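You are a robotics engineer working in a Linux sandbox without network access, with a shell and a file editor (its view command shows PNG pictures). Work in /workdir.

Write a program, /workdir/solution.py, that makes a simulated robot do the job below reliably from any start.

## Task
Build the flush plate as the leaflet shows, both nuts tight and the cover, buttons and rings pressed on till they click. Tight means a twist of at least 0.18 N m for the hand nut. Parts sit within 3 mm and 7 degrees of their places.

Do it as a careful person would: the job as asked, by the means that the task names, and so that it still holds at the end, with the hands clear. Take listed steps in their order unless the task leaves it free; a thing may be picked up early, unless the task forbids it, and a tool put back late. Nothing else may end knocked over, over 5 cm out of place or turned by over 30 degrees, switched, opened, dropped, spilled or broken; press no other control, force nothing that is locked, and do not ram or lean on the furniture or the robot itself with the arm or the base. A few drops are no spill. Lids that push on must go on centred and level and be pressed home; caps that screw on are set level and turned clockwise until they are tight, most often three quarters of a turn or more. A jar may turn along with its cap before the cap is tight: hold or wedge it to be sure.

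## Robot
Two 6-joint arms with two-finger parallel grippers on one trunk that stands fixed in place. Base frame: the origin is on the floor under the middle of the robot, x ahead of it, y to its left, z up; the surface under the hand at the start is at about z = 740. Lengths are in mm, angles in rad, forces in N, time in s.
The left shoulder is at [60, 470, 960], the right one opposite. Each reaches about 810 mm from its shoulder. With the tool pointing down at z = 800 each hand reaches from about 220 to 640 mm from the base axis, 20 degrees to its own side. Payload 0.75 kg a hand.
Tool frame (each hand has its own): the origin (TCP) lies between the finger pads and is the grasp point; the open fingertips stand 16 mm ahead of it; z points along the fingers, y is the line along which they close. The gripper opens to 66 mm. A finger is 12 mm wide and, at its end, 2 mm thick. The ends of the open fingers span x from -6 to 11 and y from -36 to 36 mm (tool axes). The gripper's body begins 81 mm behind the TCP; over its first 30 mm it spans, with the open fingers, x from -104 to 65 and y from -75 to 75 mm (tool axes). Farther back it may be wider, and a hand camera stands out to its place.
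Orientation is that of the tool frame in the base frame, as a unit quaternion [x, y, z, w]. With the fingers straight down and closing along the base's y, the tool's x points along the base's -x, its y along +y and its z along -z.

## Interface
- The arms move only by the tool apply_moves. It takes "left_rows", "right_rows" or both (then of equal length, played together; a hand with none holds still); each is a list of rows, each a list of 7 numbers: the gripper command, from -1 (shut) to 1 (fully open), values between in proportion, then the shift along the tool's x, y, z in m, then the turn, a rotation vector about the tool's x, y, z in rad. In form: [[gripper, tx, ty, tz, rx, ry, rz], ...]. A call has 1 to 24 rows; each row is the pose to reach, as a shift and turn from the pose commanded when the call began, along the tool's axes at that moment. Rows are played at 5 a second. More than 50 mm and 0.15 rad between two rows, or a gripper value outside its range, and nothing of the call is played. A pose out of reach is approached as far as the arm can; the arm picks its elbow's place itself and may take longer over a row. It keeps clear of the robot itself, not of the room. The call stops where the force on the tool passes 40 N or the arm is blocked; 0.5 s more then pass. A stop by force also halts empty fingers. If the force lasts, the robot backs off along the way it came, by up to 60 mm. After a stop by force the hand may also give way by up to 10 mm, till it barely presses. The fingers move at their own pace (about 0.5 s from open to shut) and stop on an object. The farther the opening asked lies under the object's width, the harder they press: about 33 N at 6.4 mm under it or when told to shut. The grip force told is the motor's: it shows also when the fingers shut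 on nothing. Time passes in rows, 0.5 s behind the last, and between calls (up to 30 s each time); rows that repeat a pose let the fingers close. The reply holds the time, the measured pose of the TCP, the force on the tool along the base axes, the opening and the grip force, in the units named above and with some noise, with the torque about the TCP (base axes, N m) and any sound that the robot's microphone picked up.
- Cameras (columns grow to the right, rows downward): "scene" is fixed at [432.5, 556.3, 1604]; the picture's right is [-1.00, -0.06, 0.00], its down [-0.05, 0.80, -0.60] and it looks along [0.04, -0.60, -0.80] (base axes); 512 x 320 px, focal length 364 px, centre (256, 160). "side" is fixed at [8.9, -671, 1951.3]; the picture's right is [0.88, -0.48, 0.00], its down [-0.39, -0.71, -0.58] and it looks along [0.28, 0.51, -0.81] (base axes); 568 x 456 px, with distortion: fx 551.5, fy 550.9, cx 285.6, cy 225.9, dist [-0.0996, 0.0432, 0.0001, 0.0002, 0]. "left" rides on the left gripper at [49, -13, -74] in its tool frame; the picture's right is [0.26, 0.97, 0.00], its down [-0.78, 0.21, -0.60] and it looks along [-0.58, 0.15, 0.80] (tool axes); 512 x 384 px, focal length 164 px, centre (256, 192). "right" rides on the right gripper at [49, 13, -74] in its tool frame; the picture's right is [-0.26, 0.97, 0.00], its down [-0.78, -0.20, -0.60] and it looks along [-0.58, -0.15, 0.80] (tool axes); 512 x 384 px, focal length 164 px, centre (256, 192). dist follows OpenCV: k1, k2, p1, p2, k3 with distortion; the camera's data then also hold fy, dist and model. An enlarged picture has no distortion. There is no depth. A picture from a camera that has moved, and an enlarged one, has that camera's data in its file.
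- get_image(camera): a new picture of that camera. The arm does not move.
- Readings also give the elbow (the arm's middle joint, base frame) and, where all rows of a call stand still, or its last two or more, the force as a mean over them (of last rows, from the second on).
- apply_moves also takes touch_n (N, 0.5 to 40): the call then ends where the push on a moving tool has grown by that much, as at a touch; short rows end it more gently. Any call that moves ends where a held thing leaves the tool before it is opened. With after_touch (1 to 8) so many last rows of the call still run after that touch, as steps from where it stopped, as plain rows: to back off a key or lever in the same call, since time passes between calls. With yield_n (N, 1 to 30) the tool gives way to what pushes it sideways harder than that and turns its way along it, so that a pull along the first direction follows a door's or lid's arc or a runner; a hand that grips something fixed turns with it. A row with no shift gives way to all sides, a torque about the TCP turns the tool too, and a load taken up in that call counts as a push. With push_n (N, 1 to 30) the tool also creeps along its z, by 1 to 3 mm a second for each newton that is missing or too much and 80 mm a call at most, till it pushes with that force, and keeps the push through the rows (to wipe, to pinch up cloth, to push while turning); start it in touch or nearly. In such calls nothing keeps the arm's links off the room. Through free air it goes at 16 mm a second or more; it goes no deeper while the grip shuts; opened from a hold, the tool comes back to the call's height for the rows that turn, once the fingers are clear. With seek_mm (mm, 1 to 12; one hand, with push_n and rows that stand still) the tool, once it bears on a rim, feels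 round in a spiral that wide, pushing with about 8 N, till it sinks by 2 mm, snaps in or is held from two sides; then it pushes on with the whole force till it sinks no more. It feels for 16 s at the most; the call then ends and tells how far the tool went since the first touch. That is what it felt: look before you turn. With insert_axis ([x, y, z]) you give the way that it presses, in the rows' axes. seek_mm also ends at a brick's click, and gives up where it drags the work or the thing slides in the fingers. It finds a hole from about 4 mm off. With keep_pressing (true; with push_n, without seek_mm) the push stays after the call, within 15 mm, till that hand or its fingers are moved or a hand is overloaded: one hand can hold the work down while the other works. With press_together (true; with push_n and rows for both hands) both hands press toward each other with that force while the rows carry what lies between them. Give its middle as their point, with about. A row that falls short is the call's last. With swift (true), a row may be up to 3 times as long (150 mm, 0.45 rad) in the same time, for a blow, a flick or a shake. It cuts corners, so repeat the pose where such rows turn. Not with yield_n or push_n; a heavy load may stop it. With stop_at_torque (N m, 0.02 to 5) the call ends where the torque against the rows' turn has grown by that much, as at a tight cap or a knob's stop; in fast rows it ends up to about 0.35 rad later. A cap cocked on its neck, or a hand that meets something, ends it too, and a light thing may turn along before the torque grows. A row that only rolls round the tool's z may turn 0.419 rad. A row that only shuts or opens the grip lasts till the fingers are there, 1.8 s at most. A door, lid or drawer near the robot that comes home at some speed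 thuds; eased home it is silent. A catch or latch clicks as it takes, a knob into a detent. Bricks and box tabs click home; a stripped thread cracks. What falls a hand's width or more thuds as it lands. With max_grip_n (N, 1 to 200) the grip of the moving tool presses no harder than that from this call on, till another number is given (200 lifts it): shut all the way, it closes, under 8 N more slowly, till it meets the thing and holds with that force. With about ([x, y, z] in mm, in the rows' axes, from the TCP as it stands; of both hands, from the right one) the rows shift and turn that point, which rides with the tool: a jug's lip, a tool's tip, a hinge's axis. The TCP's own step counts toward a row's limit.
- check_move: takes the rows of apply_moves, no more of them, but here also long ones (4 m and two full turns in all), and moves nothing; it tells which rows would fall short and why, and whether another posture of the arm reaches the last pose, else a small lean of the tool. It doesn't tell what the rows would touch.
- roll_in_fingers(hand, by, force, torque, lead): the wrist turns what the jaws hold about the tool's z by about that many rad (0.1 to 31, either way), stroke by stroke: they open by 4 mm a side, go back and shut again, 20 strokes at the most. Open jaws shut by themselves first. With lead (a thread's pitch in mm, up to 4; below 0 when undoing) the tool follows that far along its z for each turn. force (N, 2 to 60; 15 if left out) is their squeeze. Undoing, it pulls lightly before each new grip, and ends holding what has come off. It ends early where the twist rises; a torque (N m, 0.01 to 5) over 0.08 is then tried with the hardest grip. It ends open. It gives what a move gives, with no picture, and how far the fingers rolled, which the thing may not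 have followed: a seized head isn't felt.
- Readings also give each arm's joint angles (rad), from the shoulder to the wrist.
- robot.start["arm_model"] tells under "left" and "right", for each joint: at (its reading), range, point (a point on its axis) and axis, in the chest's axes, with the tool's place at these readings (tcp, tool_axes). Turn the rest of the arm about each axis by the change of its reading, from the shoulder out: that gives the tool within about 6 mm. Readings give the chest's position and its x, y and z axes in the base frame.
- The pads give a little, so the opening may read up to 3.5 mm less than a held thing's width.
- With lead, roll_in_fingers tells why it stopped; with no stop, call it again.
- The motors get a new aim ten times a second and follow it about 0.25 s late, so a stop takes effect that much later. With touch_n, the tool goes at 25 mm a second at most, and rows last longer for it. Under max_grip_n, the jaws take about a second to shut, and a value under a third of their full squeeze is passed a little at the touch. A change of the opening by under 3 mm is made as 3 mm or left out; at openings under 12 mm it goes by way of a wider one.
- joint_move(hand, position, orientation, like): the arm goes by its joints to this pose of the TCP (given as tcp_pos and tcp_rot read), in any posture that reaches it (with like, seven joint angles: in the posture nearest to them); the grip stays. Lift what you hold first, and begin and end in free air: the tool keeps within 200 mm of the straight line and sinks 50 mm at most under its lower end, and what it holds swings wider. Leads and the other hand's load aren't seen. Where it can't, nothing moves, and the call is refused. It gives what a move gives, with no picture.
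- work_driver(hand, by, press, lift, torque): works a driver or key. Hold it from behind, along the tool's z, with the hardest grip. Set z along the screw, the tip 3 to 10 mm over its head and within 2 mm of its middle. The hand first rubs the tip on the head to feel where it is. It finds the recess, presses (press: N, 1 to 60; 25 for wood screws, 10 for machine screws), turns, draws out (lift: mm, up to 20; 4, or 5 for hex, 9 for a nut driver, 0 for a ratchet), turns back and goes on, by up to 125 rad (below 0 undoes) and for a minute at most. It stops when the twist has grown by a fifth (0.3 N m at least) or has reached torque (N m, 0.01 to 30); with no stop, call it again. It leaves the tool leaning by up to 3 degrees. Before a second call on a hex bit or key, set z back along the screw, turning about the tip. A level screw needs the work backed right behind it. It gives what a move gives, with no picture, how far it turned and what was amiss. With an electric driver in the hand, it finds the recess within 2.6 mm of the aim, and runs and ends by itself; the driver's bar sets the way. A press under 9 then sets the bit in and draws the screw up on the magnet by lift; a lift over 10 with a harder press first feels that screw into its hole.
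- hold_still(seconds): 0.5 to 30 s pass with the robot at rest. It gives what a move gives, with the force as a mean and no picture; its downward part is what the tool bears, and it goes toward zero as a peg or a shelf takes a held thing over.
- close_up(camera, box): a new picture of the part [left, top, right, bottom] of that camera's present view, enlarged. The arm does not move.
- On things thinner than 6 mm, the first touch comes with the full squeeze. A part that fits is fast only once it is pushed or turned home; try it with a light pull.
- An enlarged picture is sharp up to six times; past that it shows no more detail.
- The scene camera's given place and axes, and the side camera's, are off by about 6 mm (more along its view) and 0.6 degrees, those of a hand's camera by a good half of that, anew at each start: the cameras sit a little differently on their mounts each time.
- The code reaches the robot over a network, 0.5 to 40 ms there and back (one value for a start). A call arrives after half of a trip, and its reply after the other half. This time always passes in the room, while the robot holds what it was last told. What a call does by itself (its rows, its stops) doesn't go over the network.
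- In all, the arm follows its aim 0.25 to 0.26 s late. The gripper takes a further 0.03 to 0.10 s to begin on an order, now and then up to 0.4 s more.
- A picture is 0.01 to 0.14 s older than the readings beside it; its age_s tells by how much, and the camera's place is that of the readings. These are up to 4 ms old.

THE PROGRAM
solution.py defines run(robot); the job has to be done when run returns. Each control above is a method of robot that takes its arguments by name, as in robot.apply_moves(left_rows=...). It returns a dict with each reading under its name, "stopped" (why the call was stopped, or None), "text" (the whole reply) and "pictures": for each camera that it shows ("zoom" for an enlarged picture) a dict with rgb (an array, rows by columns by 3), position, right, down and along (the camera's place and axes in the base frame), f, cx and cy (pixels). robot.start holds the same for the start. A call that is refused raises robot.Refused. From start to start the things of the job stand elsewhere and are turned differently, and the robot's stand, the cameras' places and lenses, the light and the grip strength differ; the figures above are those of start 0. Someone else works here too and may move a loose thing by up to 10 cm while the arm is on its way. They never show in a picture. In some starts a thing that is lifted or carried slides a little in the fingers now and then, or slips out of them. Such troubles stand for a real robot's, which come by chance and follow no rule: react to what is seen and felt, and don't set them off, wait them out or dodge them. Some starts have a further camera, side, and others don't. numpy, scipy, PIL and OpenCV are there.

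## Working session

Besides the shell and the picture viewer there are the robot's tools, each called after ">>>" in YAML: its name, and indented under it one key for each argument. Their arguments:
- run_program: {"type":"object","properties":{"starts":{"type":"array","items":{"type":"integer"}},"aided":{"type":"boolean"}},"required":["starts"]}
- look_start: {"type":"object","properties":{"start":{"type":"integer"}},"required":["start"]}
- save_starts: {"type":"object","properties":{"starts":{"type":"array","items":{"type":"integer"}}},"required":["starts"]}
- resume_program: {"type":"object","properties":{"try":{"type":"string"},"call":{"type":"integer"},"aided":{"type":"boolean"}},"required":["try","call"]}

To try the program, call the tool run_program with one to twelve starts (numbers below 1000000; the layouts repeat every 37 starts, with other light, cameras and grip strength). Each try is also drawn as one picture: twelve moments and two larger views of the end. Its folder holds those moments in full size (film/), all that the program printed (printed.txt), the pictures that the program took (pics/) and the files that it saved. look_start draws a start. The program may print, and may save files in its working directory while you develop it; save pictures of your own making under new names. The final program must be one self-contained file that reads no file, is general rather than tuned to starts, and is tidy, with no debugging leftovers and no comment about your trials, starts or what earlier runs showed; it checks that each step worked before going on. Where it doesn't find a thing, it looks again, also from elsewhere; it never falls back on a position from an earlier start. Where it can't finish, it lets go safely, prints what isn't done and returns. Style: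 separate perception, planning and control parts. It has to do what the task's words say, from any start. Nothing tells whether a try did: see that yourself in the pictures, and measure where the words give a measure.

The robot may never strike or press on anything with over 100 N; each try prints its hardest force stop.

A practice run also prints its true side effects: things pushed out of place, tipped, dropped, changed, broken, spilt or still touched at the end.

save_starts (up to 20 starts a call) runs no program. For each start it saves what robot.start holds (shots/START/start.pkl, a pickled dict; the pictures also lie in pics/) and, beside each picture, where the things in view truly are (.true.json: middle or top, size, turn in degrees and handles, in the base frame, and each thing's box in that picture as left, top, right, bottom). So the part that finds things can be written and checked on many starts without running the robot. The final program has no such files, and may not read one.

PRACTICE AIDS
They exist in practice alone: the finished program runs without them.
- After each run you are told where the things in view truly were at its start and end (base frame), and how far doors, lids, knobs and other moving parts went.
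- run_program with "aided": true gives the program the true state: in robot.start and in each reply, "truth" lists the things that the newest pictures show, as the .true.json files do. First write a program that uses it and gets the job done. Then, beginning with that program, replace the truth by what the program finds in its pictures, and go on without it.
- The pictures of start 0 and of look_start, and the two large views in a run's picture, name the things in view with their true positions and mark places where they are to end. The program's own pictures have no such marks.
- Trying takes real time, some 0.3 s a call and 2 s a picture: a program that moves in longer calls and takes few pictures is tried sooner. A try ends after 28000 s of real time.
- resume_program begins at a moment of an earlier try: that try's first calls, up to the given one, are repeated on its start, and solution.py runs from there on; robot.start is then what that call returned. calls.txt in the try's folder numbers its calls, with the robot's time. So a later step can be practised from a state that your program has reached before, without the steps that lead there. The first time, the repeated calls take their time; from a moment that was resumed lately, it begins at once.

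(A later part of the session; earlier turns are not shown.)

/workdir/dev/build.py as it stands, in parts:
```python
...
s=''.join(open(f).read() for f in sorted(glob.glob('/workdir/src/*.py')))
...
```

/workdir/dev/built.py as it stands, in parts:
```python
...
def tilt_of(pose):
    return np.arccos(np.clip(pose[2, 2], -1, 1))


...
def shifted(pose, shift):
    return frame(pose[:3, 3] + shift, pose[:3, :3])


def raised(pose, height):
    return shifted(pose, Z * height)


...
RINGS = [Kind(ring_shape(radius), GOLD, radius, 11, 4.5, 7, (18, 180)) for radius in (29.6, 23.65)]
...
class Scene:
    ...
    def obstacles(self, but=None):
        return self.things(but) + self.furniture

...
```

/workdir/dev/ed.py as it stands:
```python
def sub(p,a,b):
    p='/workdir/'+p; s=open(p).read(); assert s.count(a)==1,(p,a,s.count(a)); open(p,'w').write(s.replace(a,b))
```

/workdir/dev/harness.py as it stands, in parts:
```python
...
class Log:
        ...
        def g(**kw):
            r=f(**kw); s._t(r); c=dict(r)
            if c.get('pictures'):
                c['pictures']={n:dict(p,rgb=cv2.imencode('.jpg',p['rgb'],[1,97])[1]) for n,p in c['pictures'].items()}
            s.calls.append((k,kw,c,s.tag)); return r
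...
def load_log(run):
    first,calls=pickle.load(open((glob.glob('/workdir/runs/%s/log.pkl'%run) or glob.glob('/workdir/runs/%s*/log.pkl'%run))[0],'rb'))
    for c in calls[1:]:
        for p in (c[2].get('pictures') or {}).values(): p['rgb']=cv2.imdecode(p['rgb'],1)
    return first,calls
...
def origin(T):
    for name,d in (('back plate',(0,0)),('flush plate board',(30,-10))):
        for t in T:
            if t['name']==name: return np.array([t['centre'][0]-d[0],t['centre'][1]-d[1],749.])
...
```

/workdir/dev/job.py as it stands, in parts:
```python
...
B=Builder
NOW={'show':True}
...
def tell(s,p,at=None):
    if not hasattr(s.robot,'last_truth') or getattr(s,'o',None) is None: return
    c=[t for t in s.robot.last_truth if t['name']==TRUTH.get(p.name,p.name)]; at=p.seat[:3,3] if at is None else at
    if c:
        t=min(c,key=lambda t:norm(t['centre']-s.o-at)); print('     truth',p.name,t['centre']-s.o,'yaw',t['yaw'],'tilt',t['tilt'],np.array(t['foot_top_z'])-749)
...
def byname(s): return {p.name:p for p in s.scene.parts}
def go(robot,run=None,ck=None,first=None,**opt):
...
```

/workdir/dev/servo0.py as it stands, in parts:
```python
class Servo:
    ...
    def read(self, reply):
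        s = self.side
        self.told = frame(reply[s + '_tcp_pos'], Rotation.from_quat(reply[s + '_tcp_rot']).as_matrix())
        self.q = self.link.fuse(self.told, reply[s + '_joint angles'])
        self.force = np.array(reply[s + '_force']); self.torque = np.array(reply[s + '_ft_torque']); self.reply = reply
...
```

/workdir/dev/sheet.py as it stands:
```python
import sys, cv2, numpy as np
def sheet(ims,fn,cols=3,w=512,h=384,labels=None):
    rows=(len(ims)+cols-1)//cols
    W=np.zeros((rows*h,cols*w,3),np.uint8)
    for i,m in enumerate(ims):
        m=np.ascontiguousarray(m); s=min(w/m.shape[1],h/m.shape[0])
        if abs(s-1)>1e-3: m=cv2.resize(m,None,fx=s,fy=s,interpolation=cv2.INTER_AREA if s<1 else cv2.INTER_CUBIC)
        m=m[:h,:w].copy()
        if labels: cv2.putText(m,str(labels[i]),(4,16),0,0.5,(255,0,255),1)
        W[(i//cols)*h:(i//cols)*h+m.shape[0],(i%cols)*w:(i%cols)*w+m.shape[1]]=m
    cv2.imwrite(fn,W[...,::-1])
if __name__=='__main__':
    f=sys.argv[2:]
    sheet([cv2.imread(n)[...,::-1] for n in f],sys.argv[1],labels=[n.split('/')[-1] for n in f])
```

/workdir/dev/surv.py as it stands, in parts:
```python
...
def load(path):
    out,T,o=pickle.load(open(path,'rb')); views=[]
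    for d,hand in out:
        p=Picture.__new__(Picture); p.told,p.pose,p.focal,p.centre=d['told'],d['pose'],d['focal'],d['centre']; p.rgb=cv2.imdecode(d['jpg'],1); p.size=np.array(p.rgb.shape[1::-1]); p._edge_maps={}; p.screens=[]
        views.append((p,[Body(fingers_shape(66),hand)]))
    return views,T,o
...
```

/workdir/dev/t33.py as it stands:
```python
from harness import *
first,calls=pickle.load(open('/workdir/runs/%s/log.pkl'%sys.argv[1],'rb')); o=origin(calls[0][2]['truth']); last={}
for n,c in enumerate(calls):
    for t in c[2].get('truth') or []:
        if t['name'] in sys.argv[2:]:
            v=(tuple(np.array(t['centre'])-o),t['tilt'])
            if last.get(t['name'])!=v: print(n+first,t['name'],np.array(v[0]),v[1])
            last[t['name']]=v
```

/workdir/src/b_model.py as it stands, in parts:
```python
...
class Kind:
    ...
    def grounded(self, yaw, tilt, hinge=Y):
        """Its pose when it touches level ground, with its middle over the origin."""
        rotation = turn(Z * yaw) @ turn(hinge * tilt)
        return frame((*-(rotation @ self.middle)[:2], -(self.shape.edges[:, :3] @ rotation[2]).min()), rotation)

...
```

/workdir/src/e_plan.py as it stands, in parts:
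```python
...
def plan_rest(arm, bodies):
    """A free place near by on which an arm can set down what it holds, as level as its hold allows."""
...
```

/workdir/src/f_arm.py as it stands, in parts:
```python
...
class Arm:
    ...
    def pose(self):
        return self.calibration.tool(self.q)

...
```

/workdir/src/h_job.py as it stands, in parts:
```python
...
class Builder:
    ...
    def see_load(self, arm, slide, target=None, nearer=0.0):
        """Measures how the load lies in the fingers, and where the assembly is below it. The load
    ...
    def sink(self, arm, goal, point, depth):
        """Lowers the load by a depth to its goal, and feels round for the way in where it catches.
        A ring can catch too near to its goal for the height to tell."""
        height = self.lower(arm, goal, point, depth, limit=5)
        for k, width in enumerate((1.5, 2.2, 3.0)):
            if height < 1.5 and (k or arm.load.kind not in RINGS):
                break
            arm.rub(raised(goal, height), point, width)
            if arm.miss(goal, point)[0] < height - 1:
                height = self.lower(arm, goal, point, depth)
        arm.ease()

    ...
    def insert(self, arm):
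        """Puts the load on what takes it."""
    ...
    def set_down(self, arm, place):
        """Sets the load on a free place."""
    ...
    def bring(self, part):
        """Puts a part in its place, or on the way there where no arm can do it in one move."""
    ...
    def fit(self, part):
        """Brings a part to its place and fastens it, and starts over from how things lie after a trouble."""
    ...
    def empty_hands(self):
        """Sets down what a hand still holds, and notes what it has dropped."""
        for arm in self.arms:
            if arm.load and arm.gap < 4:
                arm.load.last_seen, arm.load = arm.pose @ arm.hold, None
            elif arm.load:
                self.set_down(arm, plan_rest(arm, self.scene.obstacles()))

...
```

```bash
cd /workdir/dev; cat > /tmp/e3.py <<'EOF'
from ed import sub
sub('src/h_job.py','''        height = self.lower(arm, goal, point, depth, limit=5)
        for k, width in enumerate((1.5, 2.2, 3.0)):
            if height < 1.5 and (k or arm.load.kind not in RINGS):
                break
''','''        height, unsure = self.lower(arm, goal, point, depth, limit=5), arm.load.kind in RINGS
        for width in (1.5, 2.2, 3.0):
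            if height < 1.5 and not unsure:
                break
            unsure = unsure and height > 4
''')
EOF
PYTHONPATH=$PYTHONPATH:. python /tmp/e3.py && cd .. && python dev/build.py
cat > /workdir/solution.py <<'EOF'
import sys,os; sys.path.insert(0,'/workdir/dev')
from job import *
import job
OFF=[np.zeros(3)]
lower0=B.lower
def lower(s,a,g,pt,*r,**k):
    if a.load and k.get('limit')==5 and g[2,3]>35: g=shifted(g,OFF[0]); OFF[0]=np.zeros(3)
    return lower0(s,a,g,pt,*r,**k)
B.lower=lower
class Again(Exception): pass
rel0=B.release
def release(s,a):
    if NOW.get('hold') and (a.pose@a.hold)[2,3]>35:
        print('RESULT',(a.pose@a.hold)[:3,3],tilt_of(a.pose@a.hold)); tell(s,a.load); a.go(raised(a.pose,25),pace=6); s.see_load(a,1.5); raise Again
    return rel0(s,a)
B.release=release
def first(s):
    for a in s.arms: a.link.low[2]=.12
    p=byname(s)['small trim ring']; NOW['hold']=1
    for k in range(9):
        t=k*2.4+1; OFF[0]=np.array([np.cos(t),np.sin(t),0])*(2 if k%2 else 1.2); print('TRIAL',k,OFF[0])
        try:
            a=[a for a in s.arms if a.load]
            if a: s.insert(a[0])
            else: s.bring(p)
        except Again: pass
        except Trouble as e: print('Trouble',e); s.empty_hands()
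    NOW['hold']=0
    a=[a for a in s.arms if a.load][0]
    # pretend that the ring cannot be levelled
    import built
    pl=plan_rest(a,s.scene.obstacles()); pl=raised(pl,.5)@p.kind.grounded(0,np.radians(-45),a.hold[1,:3])
    try: s.set_down(a,pl)
    except Trouble as e: print('Trouble',e)
    s.fit(p); raise KeyboardInterrupt
def run(robot):
    go(robot,run='044_start48',ck='fit_small_trim',first=first)
EOF
```

```text
(no output)
```

>>> resume_program:
  try: "044_start48"
  call: 729
  aided: true

```text
start 48: the program ran to its end; ended at 1357 s after 376 calls; force stops 0; side effects: none; picture: runs/046_start48/film.png
truly, at the start (base frame, mm): cross brace middle [557.0, 305.0, 764.0], turned -90.0 degrees; red push rod middle [465.0, 279.0, 766.0], turned 2.0 degrees; return spring middle [480.0, 377.0, 756.0], turned -104.0 degrees; blue push rod middle [407.0, 316.0, 766.0], turned -49.0 degrees; return spring middle [330.0, 90.0, 756.0], turned -14.0 degrees; hand nut middle [440.0, 359.0, 757.0], turned 14.0 degrees; large flush button middle [315.0, -7.0, 761.0], turned 167.0 degrees; hand nut middle [343.0, 358.0, 757.0], turned -46.0 degrees; small flush button middle [289.0, -90.0, 761.0], turned -101.0 degrees; cover plate middle [446.0, -169.0, 767.0], turned -90.0 degrees; large trim ring middle [467.0, 230.0, 754.0], turned -90.0 degrees; small trim ring middle [291.0, -226.0, 754.0], turned 82.0 degrees; flush plate leaflet middle [584.0, -5.0, 897.0], turned -90.0 degrees; back plate middle [422.0, 65.0, 769.0], turned -90.0 degrees; flush plate board middle [452.0, 55.0, 749.0], turned -90.0 degrees; guest soap middle [335.0, -330.0, 751.0], turned -90.0 degrees
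truly, at the end (base frame, mm): large flush button middle [423.0, 106.0, 793.0], turned 157.0 degrees; small flush button middle [419.0, 21.0, 792.0], turned -59.0 degrees; cover plate middle [423.0, 64.0, 777.0], turned -90.0 degrees; large trim ring middle [423.0, 106.0, 796.0], turned -66.0 degrees; small trim ring middle [423.0, 22.0, 796.0], turned 131.0 degrees; back plate middle [423.0, 64.0, 769.0], turned -90.0 degrees; flush plate board middle [453.0, 54.0, 749.0], turned -90.0 degrees; flush plate leaflet middle [585.0, -6.0, 897.0], turned -90.0 degrees; guest soap middle [335.0, -330.0, 751.0], turned -90.0 degrees; green guest tray left front ear middle [322.0, -458.0, 741.0], turned to -0.0 degrees (shut 90.0, open 0.0); green guest tray left inner wall middle [398.0, -412.0, 741.0], turned to -0.0 degrees (shut 90.0, open 0.0); lip balm tin middle [418.0, -330.0, 750.0], turned -90.0 degrees; green guest tray left wall top middle [398.0, -435.0, 741.0], turned to -0.0 degrees (shut 90.0, open 0.0); green guest tray left outer wall middle [398.0, -458.0, 741.0], turned to 0.0 degrees (shut 90.0, open 0.0); hand lotion middle [505.0, -330.0, 776.0], turned -90.0 degrees; green guest tray left back ear middle [473.0, -458.0, 741.0], turned to 0.0 degrees (shut 90.0, open 0.0)
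truly, parts that move: green guest tray left front ear turns from 90 (shut) to 0 (open) degrees: -0 at the start, -0 to -0 on the way, -0 at the end; green guest tray left inner wall turns from 90 (shut) to 0 (open) degrees: -0 at the start, -0 to -0 on the way, -0 at the end; green guest tray left wall top turns from 90 (shut) to 0 (open) degrees: -0 at the start, -0 to -0 on the way, -0 at the end; green guest tray left outer wall turns from 90 (shut) to 0 (open) degrees: 0 at the start, 0 to 0 on the way, 0 at the end; green guest tray left back ear turns from 90 (shut) to 0 (open) degrees: 0 at the start, 0 to 0 on the way, 0 at the end; green guest tray front wall turns from 90 (shut) to 0 (open) degrees: -0 at the start, -0 to -0 on the way, -0 at the end; green guest tray back wall turns from 90 (shut) to 0 (open) degrees: -0 at the start, -0 to -0 on the way, -0 at the end
 calls 1105 MB 310
```

```bash
cd /workdir; grep -E "TRIAL|RESULT|truth|rub| low |Trouble|Trying|FIT|TAKE|search|HEARD|STOP" runs/046_start48/o.txt | sed 's/share \([0-9.]*\) n [0-9]*/\1/; s/  */ /g; s/^\(.* low .* h [^ ]* \[[^ ]* *[^ ]* *[^ ]*\).*\]/\1]/' | cut -c1-110 | head -120
```

```text
TRIAL 0 [0.65 1.01 0. ]
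[729] TAKE small trim ring right tilt 15 w 47.3 cost 0.9 from [-131.35 -290.42 -0.39] to [ -0. -42. 44.]
 truth small trim ring [-129. -292. 5.] yaw 83.0 tilt 0 [ 0. 11.]
[738] low 2 h 1.1 [-0.81 -1.21 0.] Fz 4.8
[754] low 3 h -0.9 [ 0.5 0.92] Fz 1.5
 rub 1.5 h -1.0 Fz 2.6
RESULT [ -0.16 -42.06 42.23] 0.006150066858217262
 truth small trim ring [ 0. -43. 48.] yaw 128.0 tilt 0 [43. 54.]
TRIAL 1 [-1.93 -0.51 0. ]
[778] low 4 h 12.0 [ -2.73 -0.79] Fz 8.1
 rub 1.5 h -0.7 Fz 3.5
 rub 2.2 h -8.6 Fz -0.9
[784] low 4 h -0.6 [-1.06 -0.73 0.] Fz 4.5
 rub 3.0 h 0.0 Fz 3.0
RESULT [ -0.14 -42.02 41.83] 0.008432719273572324
 truth small trim ring [ 0. -43. 48.] yaw 127.0 tilt 1 [42. 54.]
TRIAL 2 [ 1.06 -0.56 0. ]
[804] low 4 h -0.7 [ 0.74 -0.38] Fz 4.3
 rub 1.5 h -0.0 Fz 4.5
RESULT [ -0.12 -41.87 41.69] 0.0071773552785070185
 truth small trim ring [ 0. -43. 48.] yaw 113.0 tilt 0 [42. 54.]
TRIAL 3 [-0.68 1.88 0. ]
[823] low 4 h -0.5 [-1.25 0.81 0.] Fz 4.1
 rub 1.5 h 0.2 Fz 4.4
RESULT [ -0.08 -42.14 41.86] 0.00623205008353895
 truth small trim ring [ 0. -43. 48.] yaw 112.0 tilt 0 [42. 54.]
TRIAL 4 [-0.46 -1.11 0. ]
[844] low 5 h -0.7 [-1. -1.04 0.] Fz 9.4
 rub 1.5 h 0.2 Fz 2.6
RESULT [ -0.01 -42.09 41.82] 0.006874609947640926
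 truth small trim ring [ 0. -43. 48.] yaw 112.0 tilt 0 [42. 53.]
TRIAL 5 [1.81 0.84 0. ]
[869] low 5 h 0.5 [ 1.12 0.12] Fz 2.4
 rub 1.5 h -1.1 Fz 2.8
[870] low 0 h -0.6 [-0.25 0.1 0.] Fz 2.8
RESULT [ -0.24 -42.15 41.55] 0.010603069185335698
 truth small trim ring [ 0. -43. 48.] yaw 113.0 tilt 0 [42. 54.]
TRIAL 6 [-1.14 0.36 0. ]
[887] low 2 h 0.4 [-0.73 0.99 0.] Fz 6.5
 rub 1.5 h -0.2 Fz 3.6
Trouble the small trim ring has turned in the fingers
[900] low 3 h 1.1 [ 1.47 0.06] Fz 3.5
 truth small trim ring [ -3. -139. 5.] yaw 128.0 tilt 0 [ 0. 11.]
TRIAL 7 [ 1. -1.73 0. ]
[905] TAKE small trim ring right tilt 15 w 47.3 cost 0.7 from [ -3.23 -137.34 -1.06] to [ -0. -42. 44.]
 truth small trim ring [ -3. -139. 5.] yaw 128.0 tilt 0 [ 0. 11.]
[913] low 2 h 1.1 [ 1.59 0.29] Fz 3.1
[929] low 3 h 3.3 [-1.08 -0.72 0.] Fz 8.2
 rub 1.5 h -0.4 Fz 4.4
 rub 2.2 h -0.4 Fz 4.1
 rub 3.0 h -0.6 Fz 3.7
[945] low 4 h -0.0 [-0.51 -0.04 0.] Fz 2.6
 rub 1.5 h -0.3 Fz 3.6
RESULT [ -0.21 -41.95 42.17] 0.01644782972208281
 truth small trim ring [ 0. -43. 48.] yaw 127.0 tilt 1 [42. 54.]
TRIAL 8 [0.26 1.17 0. ]
[966] low 3 h -1.2 [ -0.34 0.83] Fz 3.9
 rub 1.5 h -0.5 Fz 5.3
RESULT [ 0.26 -41.56 43.92] 0.02552954546356237
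 truth small trim ring [ 0. -43. 48.] yaw 113.0 tilt 0 [42. 54.]
[982] low 2 h 5.0 [-0.81 -0.41 0.] Fz 5.1
[985] FIT small trim ring cpu 32 07:43:34 clock 1203.2
 search SMALL_RING 2.9s 0.18 [ 4 -139 1] t0 | 0.10 [139 219 0] t0 | 0.10 [-25 156 0] t0
 search SMALL_RING 2.4s 0.18 [ 4 -139 1] t0 | 0.10 [139 219 0] t0 | 0.10 [-25 156 0] t0
 search SMALL_RING toppled 19.2s 0.26 [ 5 -137 11] t29 | 0.20 [ 3 -134 10] t24 | 0.18 [ 7 -140 9] t35
 search SMALL_RING 0.2s 0.18 [ 2 -136 1] t0
 search SMALL_RING toppled 1.4s 0.25 [ -2 -144 8] t28 | 0.13 [ -2 -136 9] t14 | 0.13 [ 3 -137 15] t178
[1045] TAKE small trim ring right tilt 20 w 47.3 cost 1.4 from [ 2.35 -134.48 17.22] to [ 0. -42. 44.]
 truth small trim ring [ 1. -140. 19.] yaw -44.0 tilt 56 [-9. 48.]
[1060] low 8 h 0.6 [0.23 0.11 0.] Fz 3.1
[1082] low 4 h 1.0 [-0.18 0.49 0.] Fz 4.8
 rub 1.5 h -2.4 Fz 3.3
[1083] low 0 h -1.4 [-0.81 0.47 0.] Fz 3.3
 truth small trim ring [ 0. -44. 48.] yaw 127.0 tilt 0 [42. 53.]
 HEARD 'snap'
 truth small trim ring [ 1. -43. 47.] yaw 131.0 tilt 0 [41. 52.]
```

```bash
cd /workdir; python dev/t33.py 046_start48 "small flush button" "blue push rod" 2>&1 | cut -c1-200 | tail -40; sed -n '/TRIAL 6/,/TRIAL 7/p' runs/046_start48/o.txt | cut -c1-170
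```

```text
982 blue push rod [  17. -127.   13.] 58
982 small flush button [   4. -137.   23.] 58
983 blue push rod [  16. -126.   13.] 58
983 small flush button [   3. -136.   23.] 58
984 blue push rod [  17. -126.   11.] 69
984 small flush button [   3. -137.   18.] 69
1061 blue push rod [  18. -127.   11.] 69
1061 small flush button [   5. -138.   18.] 69
1062 blue push rod [  19. -124.   39.] 69
1062 small flush button [   6. -136.   46.] 69
1065 blue push rod [-53. -52.  98.] 62
1065 small flush button [-49. -68. 108.] 62
1066 blue push rod [-11. -46.  69.] 21
1066 small flush button [ -4. -46.  86.] 21
1069 blue push rod [-11. -46.  52.] 21
1069 small flush button [ -4. -46.  70.] 21
1070 blue push rod [-11. -43.  48.] 21
1070 small flush button [ -4. -43.  65.] 21
1074 blue push rod [ -9. -40.  48.] 21
1074 small flush button [ -2. -41.  66.] 21
1075 blue push rod [ -8. -40.  48.] 21
1075 small flush button [ -1. -40.  66.] 21
1076 blue push rod [ -8. -41.  44.] 21
1076 small flush button [ -1. -41.  62.] 21
1077 blue push rod [-10. -43.  39.] 21
1077 small flush button [ -3. -43.  57.] 21
1078 blue push rod [-10. -43.  43.] 21
1078 small flush button [ -4. -43.  61.] 21
1079 blue push rod [-12. -44.  40.] 21
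1079 small flush button [ -5. -44.  57.] 21
1080 blue push rod [-12. -45.  35.] 22
1080 small flush button [ -5. -45.  53.] 22
1081 blue push rod [-14. -47.  33.] 31
1081 small flush button [ -5. -45.  49.] 31
1082 blue push rod [-15. -47.  32.] 35
1082 small flush button [ -4. -45.  48.] 35
1083 blue push rod [-15. -47.  30.] 36
1083 small flush button [ -4. -45.  46.] 36
1087 small flush button [ -4. -44.  43.] 39
1099 small flush button [ -4. -44.  43.] 40
TRIAL 6 [-1.14  0.36  0.  ]
[879]   held [-0.01 -0.    0.02 -0.36 -0.91  0.03] share 0.91 n 0 at [ -1.33 -41.65  85.37] axis [2.45 3.3 ] gap 45.1
[881]     up 1 h 9.4 [  1.11   1.33   0.    13.97 -11.66  -1.6 ]
      locate right [ 0.03  0.15 -0.4   0.2   0.67 -0.32] share 0.78 n 0 tries 1
[884]   held [-0.    0.   -0.04 -0.65  1.36  0.08] share 0.90 n 0 at [ -0.34 -41.43  66.25] axis [4.27 2.13] gap 45.1
[885]     up 1 h 4.3 [-0.21 -0.22  0.    7.66 -7.78 -0.07]
[887]     low 2 h 0.4 [-0.73  0.99  0.    7.77 -8.23  0.93] Fz 6.5
        rub 1.5 h -0.2 Fz 3.6
[891]   held [ -1.37  -0.04  -0.22  -8.61 182.18   2.5 ] share 0.91 n 0 at [ -2.1  -43.81  43.9 ] axis [140.97 131.11] gap 45.1
Trouble the small trim ring has turned in the fingers
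[895]   held [ 0.02 -0.   -0.04 -1.   -0.04  0.3 ] share 0.78 n 0 at [  -0.8  -136.04   47.8 ] axis [ 3.72 -5.62] gap 45.1
[897]     up 1 h 4.4 [ 0.72  0.14  0.    6.93 -4.86  2.46]
[900]     low 3 h 1.1 [ 1.47  0.06  0.   10.73 -7.24 -5.73] Fz 3.5
[905]   part small trim ring [-0.42 -0.48 -1.06 -0.1   0.61  0.  ] share 0.45 n 0 [  -3.23 -137.34   -1.06]
     truth small trim ring [  -3. -139.    5.] yaw 128.0 tilt 0 [ 0. 11.]
TRIAL 7 [ 1.   -1.73  0.  ]
```

View /workdir/runs/046_start48/film.png

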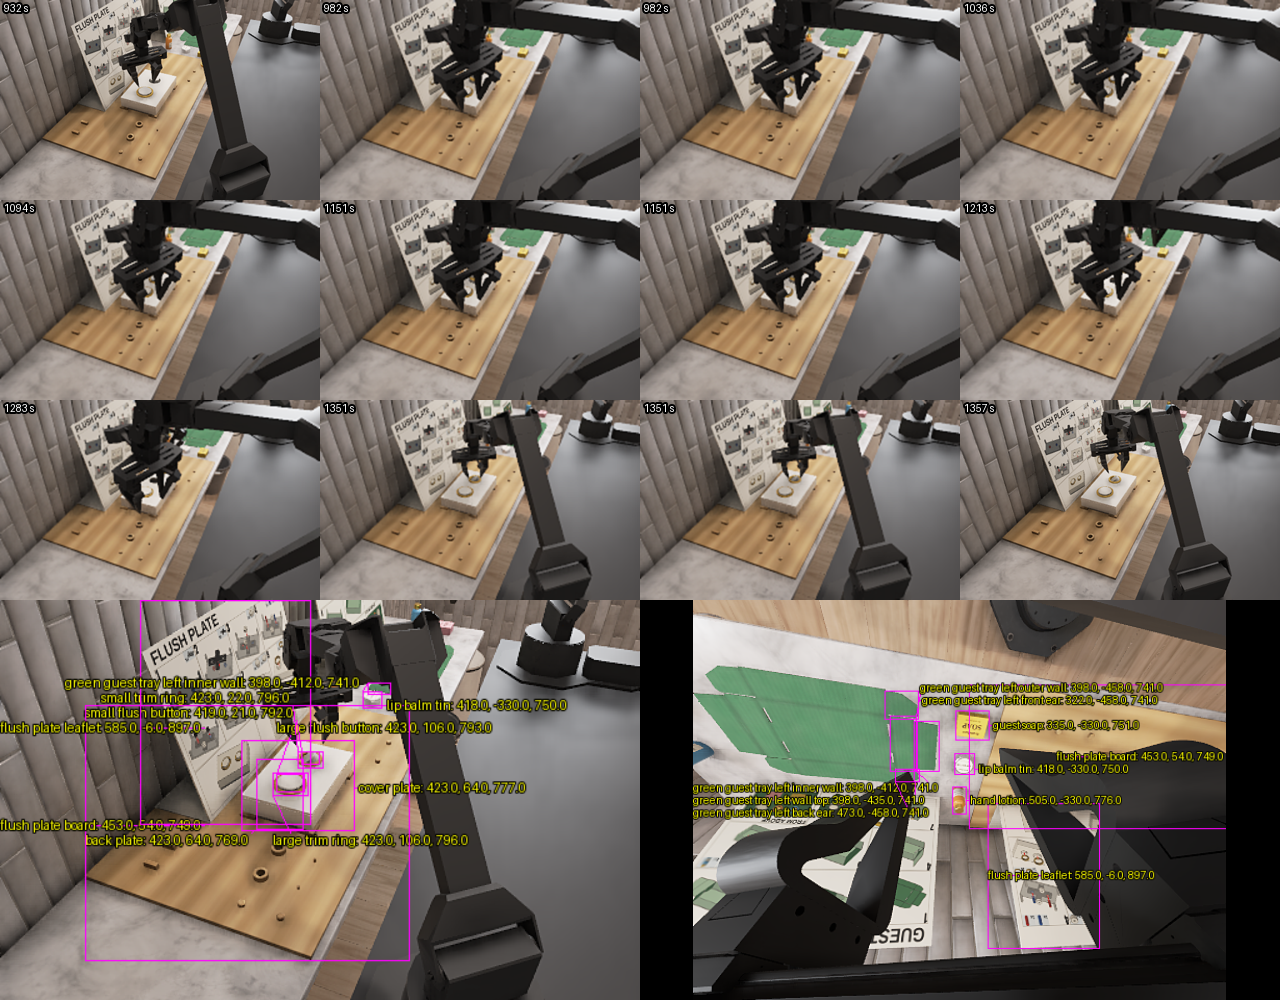

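```bash
cd /workdir; python dev/t33.py 046_start48 "small flush button" 2>&1 | cut -c1-200 | head -40 | paste - - ; sed -n '/TRIAL 7/,/FIT/p' runs/046_start48/o.txt | grep -v locate | cut -c1-150;  python dev/t33.py 044_start48 "small flush button" | tail -5
```

```text
729 small flush button [  0. -43.  44.] 0	753 small flush button [  0. -42.  44.] 1
754 small flush button [  0. -43.  44.] 0	777 small flush button [  2. -43.  44.] 4
778 small flush button [  3. -43.  44.] 6	779 small flush button [  3. -43.  45.] 7
780 small flush button [ -4. -44.  45.] 8	781 small flush button [ -1. -43.  44.] 1
782 small flush button [ -1. -43.  44.] 0	783 small flush button [  0. -43.  44.] 0
821 small flush button [  0. -43.  44.] 1	822 small flush button [ -1. -42.  44.] 1
823 small flush button [  0. -43.  44.] 0	841 small flush button [ -1. -43.  44.] 0
842 small flush button [ -1. -43.  44.] 1	843 small flush button [  0. -43.  44.] 0
868 small flush button [  0. -43.  44.] 1	869 small flush button [  0. -43.  44.] 0
886 small flush button [ -1. -43.  44.] 2	887 small flush button [ -2. -44.  44.] 3
892 small flush button [ -2. -44.  61.] 5	893 small flush button [  -1. -136.   49.] 16
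896 small flush button [  -2. -137.   36.] 19	897 small flush button [  -3. -139.   35.] 23
898 small flush button [  -8. -143.   33.] 34	899 small flush button [ -12. -148.   29.] 46
900 small flush button [ -15. -150.   24.] 57	901 small flush button [ -17. -151.   24.] 57
902 small flush button [ -17. -152.   22.] 61	914 small flush button [ -17. -150.   22.] 61
915 small flush button [  -5. -137.   36.] 20	918 small flush button [ -6. -44.  91.] 19
921 small flush button [ -3. -43.  79.] 18	922 small flush button [ -3. -44.  69.] 17
926 small flush button [ -2. -44.  66.] 18	927 small flush button [ -1. -47.  60.] 18
928 small flush button [  0. -46.  55.] 18	929 small flush button [  0. -45.  53.] 19
930 small flush button [ -1. -45.  53.] 19	932 small flush button [ -1. -46.  54.] 18
TRIAL 7 [ 1.   -1.73  0.  ]
[905] TAKE small trim ring right tilt 15 w 47.3 cost 0.7 from [  -3.23 -137.34   -1.06] to [ -0. -42.  44.]
[908]   part small trim ring [ 0.22  0.33 -0.17  0.02  0.46 -0.  ] share 0.43 n 0 [  -3.01 -137.01   -1.23]
     truth small trim ring [  -3. -139.    5.] yaw 128.0 tilt 0 [ 0. 11.]
[911]     up 2 h 4.5 [  0.42   0.4    0.     7.15 -13.66   7.2 ]
[913]     low 2 h 1.1 [  1.59   0.29   0.    15.77 -14.7   -2.57] Fz 3.1
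[917]   held [ -2.39  -0.14  -0.52  -1.18 -33.54   0.05] share 0.55 n 0 at [  -3.52 -134.97   25.34] axis [ -8.44 -30.55] gap 45.2
[920]   held [-0.01 -0.08  0.74  1.92 26.29 -0.44] share 0.77 n 0 at [ -4.05 -41.7   84.94] axis [17.66 26.22] gap 45.2
[922]     up 1 h 6.7 [ 1.29  0.87  0.    3.66 -6.5   0.33]
[925]   held [ 0.02  0.   -0.03  0.07  0.97 -0.02] share 0.76 n 0 at [ -1.11 -41.62  62.78] axis [-0.32 -1.49] gap 45.2
[926]     up 1 h 3.8 [ 0.5   0.6   0.    5.87 -7.03  0.31]
[929]     low 3 h 3.3 [-1.08 -0.72  0.    5.12 -7.14 -0.76] Fz 8.2
        rub 1.5 h -0.4 Fz 4.4
        rub 2.2 h -0.4 Fz 4.1
        rub 3.0 h -0.6 Fz 3.7
[935]   held [-0.21  0.06 -0.56 11.51 17.43 -3.16] share 0.73 n 0 at [ -0.52 -44.97  45.61] axis [ 8.18 28.46] gap 45.2
[938]     up 2 h 1.5 [ 0.05 -0.69  0.    4.1  -4.91  2.53]
[941]   held [ 0.02 -0.    0.15  2.12  9.87 -0.55] share 0.90 n 0 at [ -0.41 -41.52  57.25] axis [ 5.89 13.4 ] gap 45.2
[941]     up 0 h 1.2 [ 0.6  -0.23  0.   15.04 -7.13  0.  ]
[945]     low 4 h -0.0 [-0.51 -0.04  0.    3.28 -3.85  3.14] Fz 2.6
        rub 1.5 h -0.3 Fz 3.6
[949]   held [-0.07 -0.   -0.02 -0.16 12.1   0.06] share 0.92 n 0 at [ -0.21 -41.95  42.17] axis [ 9.34 13.54] gap 45.2
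RESULT [ -0.21 -41.95  42.17] 0.01644782972208281
     truth small trim ring [  0. -43.  48.] yaw 127.0 tilt 1 [42. 54.]
[952]   held [ 0.02  0.01 -0.   -0.33 -3.58  0.09] share 0.85 n 0 at [ -1.93 -43.27  63.76] axis [14.27 16.22] gap 45.2
TRIAL 8 [0.26 1.17 0.  ]
[955]   held [-0.01 -0.01  0.04  0.5  -1.35 -0.14] share 0.83 n 0 at [ -2.72 -41.3   85.01] axis [-2.18  1.56] gap 45.2
[957]     up 1 h 6.5 [ 1.89  0.09  0.    9.74 -7.5  -7.11]
[960]   held [ 0.01  0.   -0.03 -0.64  0.44  0.19] share 0.84 n 0 at [ -1.52 -41.28  62.95] axis [1.95 2.4 ] gap 45.2
[963]     up 3 h 1.8 [-0.57  0.16 -0.    1.99 -7.96 -1.42]
[966]     low 3 h -1.2 [ -0.34   0.83   0.     5.7  -12.05   7.23] Fz 3.9
        rub 1.5 h -0.5 Fz 5.3
[970]   held [ 0.15  0.03 -0.06 -3.53  6.56  1.03] share 0.88 n 0 at [  0.26 -41.56  43.92] axis [23.76  9.33] gap 45.2
RESULT [  0.26 -41.56  43.92] 0.02552954546356237
     truth small trim ring [  0. -43.  48.] yaw 113.0 tilt 0 [42. 54.]
[973]   held [ 0.03  0.    0.06  0.22 -6.96 -0.07] share 0.81 n 0 at [ -0.89 -43.72  64.21] axis [26.26 10.16] gap 45.2
[977]   held [ 0.05 -0.03  0.01 -1.96  0.02  0.59] share 0.75 n 0 at [   0.3  -131.89   63.52] axis [-352.35 -616.09] gap 45.2
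[980]     up 2 h 2.4 [ 1.28  0.14  0.    4.06 -9.58 -3.1 ]
[982]     low 2 h 5.0 [-0.81 -0.41  0.    3.27 -7.87  3.35] Fz 5.1
   LOSE small trim ring
[985] FIT small trim ring cpu 32 07:43:34 clock 1203.2
758 small flush button [  0. -43.  44.] 2
777 small flush button [  1. -42.  44.] 0
778 small flush button [  0. -42.  44.] 0
797 small flush button [  0. -41.  44.] 1
800 small flush button [  0. -42.  44.] 0
```

```bash
cd /workdir/dev; cat > t41.py <<'EOF'
from harness import *
import re
for d in sorted(glob.glob('/workdir/runs/04[134]_*')):
    L=open(d+'/o.txt').read(); f=[int(x) for x in re.findall(r'\[(\d+)\] FIT (?:large flush|small flush|large trim)',L)]
    if len(f)<3: continue
    first,calls=pickle.load(open(d+'/log.pkl','rb')); o=origin(calls[0][2]['truth']) 
    out=[]
    for name,a,b in (('red push rod',f[0],f[1]),('blue push rod',f[1],f[2])):
        T=[t for c in calls[a:b] for t in c[2].get('truth',[]) if t['name']==name]
        seg=L[L.index('[%d] FIT'%a):L.index('[%d] FIT'%b)]
        out.append('%s z%d t%d lows%d rubs%d'%(name[:3],max([t['centre'][2]-749 for t in T] or [0]),max([t['tilt'] for t in T] or [0]),seg.count(' low '),seg.count(' rub ')))
    print(d[-11:],out)
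EOF
PYTHONPATH=$PYTHONPATH:. python t41.py; sed -n '/FIT small flush/,/PRESS/p' ../runs/044_start48/o.txt | grep -v locate | sed 's/  */ /g' | cut -c1-150
```

```text
041_start39 ['red z25 t2 lows2 rubs0', 'blu z25 t6 lows2 rubs0']
041_start42 ['red z25 t1 lows2 rubs0', 'blu z25 t2 lows2 rubs0']
041_start44 ['red z25 t3 lows2 rubs0', 'blu z25 t4 lows2 rubs0']
041_start45 ['red z25 t4 lows2 rubs0', 'blu z26 t11 lows4 rubs1']
041_start46 ['red z25 t1 lows2 rubs0', 'blu z25 t3 lows4 rubs0']
041_start47 ['red z25 t11 lows3 rubs1', 'blu z25 t2 lows2 rubs0']
041_start51 ['red z25 t2 lows2 rubs0', 'blu z25 t3 lows2 rubs0']
043_start50 ['red z25 t1 lows2 rubs0', 'blu z25 t4 lows2 rubs0']
043_start52 ['red z25 t4 lows2 rubs0', 'blu z25 t4 lows2 rubs0']
043_start58 ['red z25 t6 lows4 rubs1', 'blu z25 t3 lows3 rubs1']
043_start60 ['red z25 t2 lows2 rubs0', 'blu z25 t2 lows3 rubs1']
043_start74 ['red z25 t7 lows2 rubs0', 'blu z25 t1 lows2 rubs0']
043_start80 ['red z25 t6 lows2 rubs0', 'blu z25 t2 lows2 rubs0']
043_start84 ['red z26 t9 lows3 rubs1', 'blu z25 t1 lows2 rubs0']
043_start88 ['red z25 t1 lows2 rubs0', 'blu z25 t3 lows2 rubs0']
044_start38 ['red z25 t1 lows2 rubs0', 'blu z25 t1 lows2 rubs0']
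044_start40 ['red z25 t1 lows2 rubs0', 'blu z25 t4 lows3 rubs1']
044_start41 ['red z25 t5 lows2 rubs0', 'blu z25 t8 lows4 rubs3']
044_start48 ['red z25 t4 lows2 rubs0', 'blu z26 t14 lows7 rubs1']
044_start53 ['red z25 t1 lows2 rubs0', 'blu z25 t2 lows2 rubs0']
044_start54 ['red z25 t4 lows3 rubs2', 'blu z25 t6 lows2 rubs0']
044_start55 ['red z25 t1 lows2 rubs0', 'blu z25 t2 lows2 rubs0']
[579] FIT small flush button cpu 75 07:02:57 clock None
[579] TAKE small flush button left tilt 15 w 34 cost 0.2 from [-132.73 -154.8 0.93] to [ -0. -42. 35.]
[582] part small flush button [-0.19 -0.24 -0.56 -0.24 -0.16 0. ] share 0.84 n 272 [-132.91 -155.04 0.37]
 truth small flush button [-131. -156. 12.] yaw -101.0 tilt 0 [ 0. 24.]
[584] up 1 h 5.2 [ 0.39 -1.05 0. -11.07 -14.97 -3.84]
[587] low 3 h -1.8 [ 1.12 -1.37 0. -13.07 -9.32 1.34] Fz 3.9
[591] held [ 0.47 0.01 0.18 -4.57 3.19 1.17] share 0.83 n 301 at [-133.47 -151.31 23.38] axis [ 36.22 -18.86] gap 32.5
[594] held [ 0.05 -0.04 -0.04 2.81 4.82 -0.74] share 0.82 n 301 at [ 0.21 -33. 68.73] axis [48.68 -6.91] gap 32.5
[596] up 1 h 7.1 [ 1.32 -0.93 0. -7.66 -12.79 4.99]
[599] held [ 0.05 -0.02 -0.12 -0.38 1.63 0.1 ] share 0.86 n 301 at [ 0.42 -42.67 48.87] axis [5.69 0.91] gap 32.5
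[602] up 3 h 5.7 [ 0.08 0.28 0. -7.02 -10.3 -1.17]
[605] low 3 h 6.6 [-1.75 2.34 0. 1.48 5.87 3.63] Fz 10.0
 rub 1.5 h -4.7 Fz 3.3
[608] low 2 h -0.4 [ 0.75 -2.21 0. -11.12 -10.22 -3.16] Fz 3.7
[611] held [ 0.21 -0.06 -0.2 4.26 -51.85 -0.9 ] share 0.84 n 251 at [ -1.46 -38.5 32.65] axis [ 1.95 29.02] gap 32.3
[614] up 2 h 11.1 [ -0.63 -0.57 0. 4.52 -10.38 -3.14]
[617] held [ 0.24 0.01 -0.01 1.2 -90.13 -0.23] share 0.87 n 292 at [ 4.45 -45.01 52.93] axis [-70.73 76.84] gap 32.3
[618] up 1 h 3.9 [ 0.06 -0.37 -0. 19.93 20.93 2.49]
[622] low 4 h -0.1 [0.12 0.82 0. 7.49 9.48 0.58] Fz 1.5
[625] held [ 0.05 0.03 0.06 3.05 -19.74 -0.3 ] share 0.82 n 261 at [ -1.64 -38.57 32.85] axis [10.83 20.67] gap 32.3
[627] up 1 h 9.3 [ -1.01 -1.32 0. -0.69 -12.33 -2.35]
[630] held [ 0.32 0.06 0.03 -2.54 -88.57 -0.06] share 0.87 n 298 at [ 4.38 -43.37 50.86] axis [-70.42 61.12] gap 32.2
[633] up 3 h 4.5 [ 0.42 0.31 0. 6.99 8.01 -3.69]
[635] low 2 h 1.1 [ 2.2 -1.41 0. -2.36 -2.84 -0.22] Fz 1.6
[638] held [-0.01 0.01 0.03 3.1 -9.47 -0. ] share 0.83 n 302 at [ -2.96 -38.7 33.83] axis [25.15 12.98] gap 32.2
[640] up 1 h 2.4 [ 0.81 -0.57 0. 0.38 -13.85 -0.17]
[643] held [ 0.02 0.02 -0.01 -1.26 2.88 0.02] share 0.84 n 307 at [ 0.09 -41.66 44.31] axis [11.35 -0.14] gap 32.2
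[648] up 5 h 6.3 [ 1.14 -1. 0. -3.88 -3.52 -0.7 ]
[651] low 3 h 1.1 [ 0.06 0.23 0. -7.69 -6.33 1.09] Fz 2.2
[654] held [ 0.01 -0.02 -0.02 0.78 -2.32 -0.01] share 0.84 n 303 at [ -2.34 -38.83 33.23] axis [33.88 -5.03] gap 32.2
[656] up 1 h 2.7 [ 0.49 -0.55 0. -5.83 -11.22 -2.23]
[659] held [ 0.05 0.04 -0.02 0.53 -26.7 -0.02] share 0.80 n 300 at [ 1.1 -42.27 44.87] axis [-14.76 12.73] gap 32.2
[659] up 0 h 2.9 [-0.58 -0.38 0. 8.83 11.61 -0. ]
[662] low 3 h 0.3 [ 0.65 1.35 0. 7.12 4.77 -0.97] Fz 2.2
[665] held [ 0.01 -0.02 0.71 -3.07 9.89 -0.06] share 0.85 n 304 at [ -1.15 -39.59 32.06] axis [32.19 4.83] gap 32.2
[669] part small flush button [ 0.56 -0.11 -0.76 1.11 5.26 -0. ] share 0.90 n 370 [ 0.5 -42.1 32.24]
 truth small flush button [ 1. -42. 45.] yaw -64.0 tilt 0 [33. 57.]
[669] PRESS small flush button
```

```bash
cd /workdir; python dev/t33.py 044_start48 "small flush button" "blue push rod" | awk '$1>595 && $1<670' | sed 's/small flush button/B/; s/blue push rod/R/; s/  */ /g' | paste - - - - - -; sed -n '/^\[596\]/,/^\[669\]/p' runs/044_start48/o.txt | grep -E "locate|held" | sed 's/  */ /g' | cut -c1-110; ls runs/044_start48/v06[0-3]*
```

```text
596 B [ 1. -43. 62.] 0	600 B [ 1. -44. 61.] 0	601 B [ 2. -43. 61.] 0	602 B [ 2. -44. 61.] 0	603 B [ 3. -44. 56.] 0	604 R [ 1. -42. 25.] 1
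604 B [ 2. -44. 53.] 0	605 R [ 2. -43. 25.] 1	605 B [ 3. -45. 53.] 1	606 R [ -1. -40. 26.] 14	606 B [ -3. -38. 48.] 2	607 R [ 0. -41. 25.] 11
607 B [ -2. -38. 48.] 1	608 R [ 1. -42. 25.] 2	608 B [ 1. -41. 46.] 1	609 R [ 0. -41. 25.] 10	609 B [ -1. -38. 46.] 2	612 R [ 1. -42. 25.] 0
612 B [ -1. -36. 59.] 7	613 B [ 0. -40. 57.] 6	614 B [ 4. -44. 66.] 7	618 B [ 1. -42. 59.] 3	619 B [ 1. -41. 53.] 1	620 B [ 0. -42. 49.] 1
621 B [ 1. -42. 48.] 1	622 R [ 1. -42. 25.] 1	622 B [ 1. -43. 46.] 1	623 R [ 0. -41. 25.] 9	623 B [ -1. -39. 46.] 2	625 R [ 0. -41. 25.] 10
626 R [ 1. -42. 25.] 0	626 B [ -3. -35. 56.] 5	627 B [ 4. -43. 64.] 6	631 B [ -1. -42. 57.] 2	632 B [ 0. -43. 56.] 2	633 B [ 1. -43. 59.] 2
634 B [ 1. -43. 54.] 1	635 R [ 0. -42. 25.] 6	635 B [ -1. -41. 46.] 0	636 R [ -1. -41. 25.] 11	636 B [ -2. -39. 47.] 1	639 R [ 1. -42. 25.] 0
639 B [ -1. -36. 59.] 2	640 B [ 1. -42. 57.] 0	644 B [ 2. -43. 58.] 0	645 B [ 2. -43. 56.] 0	646 B [ 2. -43. 57.] 1	647 B [ 1. -42. 55.] 1
648 B [ 1. -42. 61.] 1	649 B [ 1. -42. 57.] 0	650 B [ 0. -41. 53.] 0	651 B [ 1. -43. 47.] 0	652 R [ 0. -41. 25.] 9	652 B [ -2. -39. 46.] 2
655 R [ 1. -43. 25.] 2	655 B [ -1. -35. 58.] 1	656 R [ 1. -42. 25.] 0	656 B [ 1. -43. 58.] 2	660 B [ 0. -41. 54.] 1	661 R [ 0. -42. 25.] 1
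661 B [ 0. -41. 49.] 1	662 R [ 1. -43. 25.] 2	662 B [ 0. -44. 46.] 0	663 R [ 0. -41. 25.] 5	663 B [ 0. -40. 45.] 1	666 R [ 1. -42. 25.] 0
666 B [ 1. -42. 45.] 0					
 locate left [ 0.19 -0.09 0.31 -1.71 -1.05 1.88] share 0.70 n 1226 tries 1
[599] held [ 0.05 -0.02 -0.12 -0.38 1.63 0.1 ] share 0.86 n 301 at [ 0.42 -42.67 48.87] axis [5.69 0.91] gap 3
[611] held [ 0.21 -0.06 -0.2 4.26 -51.85 -0.9 ] share 0.84 n 251 at [ -1.46 -38.5 32.65] axis [ 1.95 29.02] ga
 locate left [-0.35 0.28 0.36 0.05 -0.51 -0.99] share 0.69 n 1368 tries 1
[617] held [ 0.24 0.01 -0.01 1.2 -90.13 -0.23] share 0.87 n 292 at [ 4.45 -45.01 52.93] axis [-70.73 76.84] ga
[625] held [ 0.05 0.03 0.06 3.05 -19.74 -0.3 ] share 0.82 n 261 at [ -1.64 -38.57 32.85] axis [10.83 20.67] ga
 locate left [ 0.14 0.21 0.3 -0.59 0.14 -1.18] share 0.70 n 1263 tries 1
[630] held [ 0.32 0.06 0.03 -2.54 -88.57 -0.06] share 0.87 n 298 at [ 4.38 -43.37 50.86] axis [-70.42 61.12] g
[638] held [-0.01 0.01 0.03 3.1 -9.47 -0. ] share 0.83 n 302 at [ -2.96 -38.7 33.83] axis [25.15 12.98] gap 32
 locate left [ 0. 0.05 0.31 -1.03 0.34 0.12] share 0.77 n 1111 tries 1
[643] held [ 0.02 0.02 -0.01 -1.26 2.88 0.02] share 0.84 n 307 at [ 0.09 -41.66 44.31] axis [11.35 -0.14] gap 
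[654] held [ 0.01 -0.02 -0.02 0.78 -2.32 -0.01] share 0.84 n 303 at [ -2.34 -38.83 33.23] axis [33.88 -5.03] g
 locate left [ 0.18 -0.29 -0.14 0.3 -0.88 0.4 ] share 0.75 n 1140 tries 1
[659] held [ 0.05 0.04 -0.02 0.53 -26.7 -0.02] share 0.80 n 300 at [ 1.1 -42.27 44.87] axis [-14.76 12.73] gap
[665] held [ 0.01 -0.02 0.71 -3.07 9.89 -0.06] share 0.85 n 304 at [ -1.15 -39.59 32.06] axis [32.19 4.83] gap
runs/044_start48/v0611_held.jpg
runs/044_start48/v0617_held.jpg
runs/044_start48/v0625_held.jpg
runs/044_start48/v0630_held.jpg
runs/044_start48/v0638_held.jpg
```

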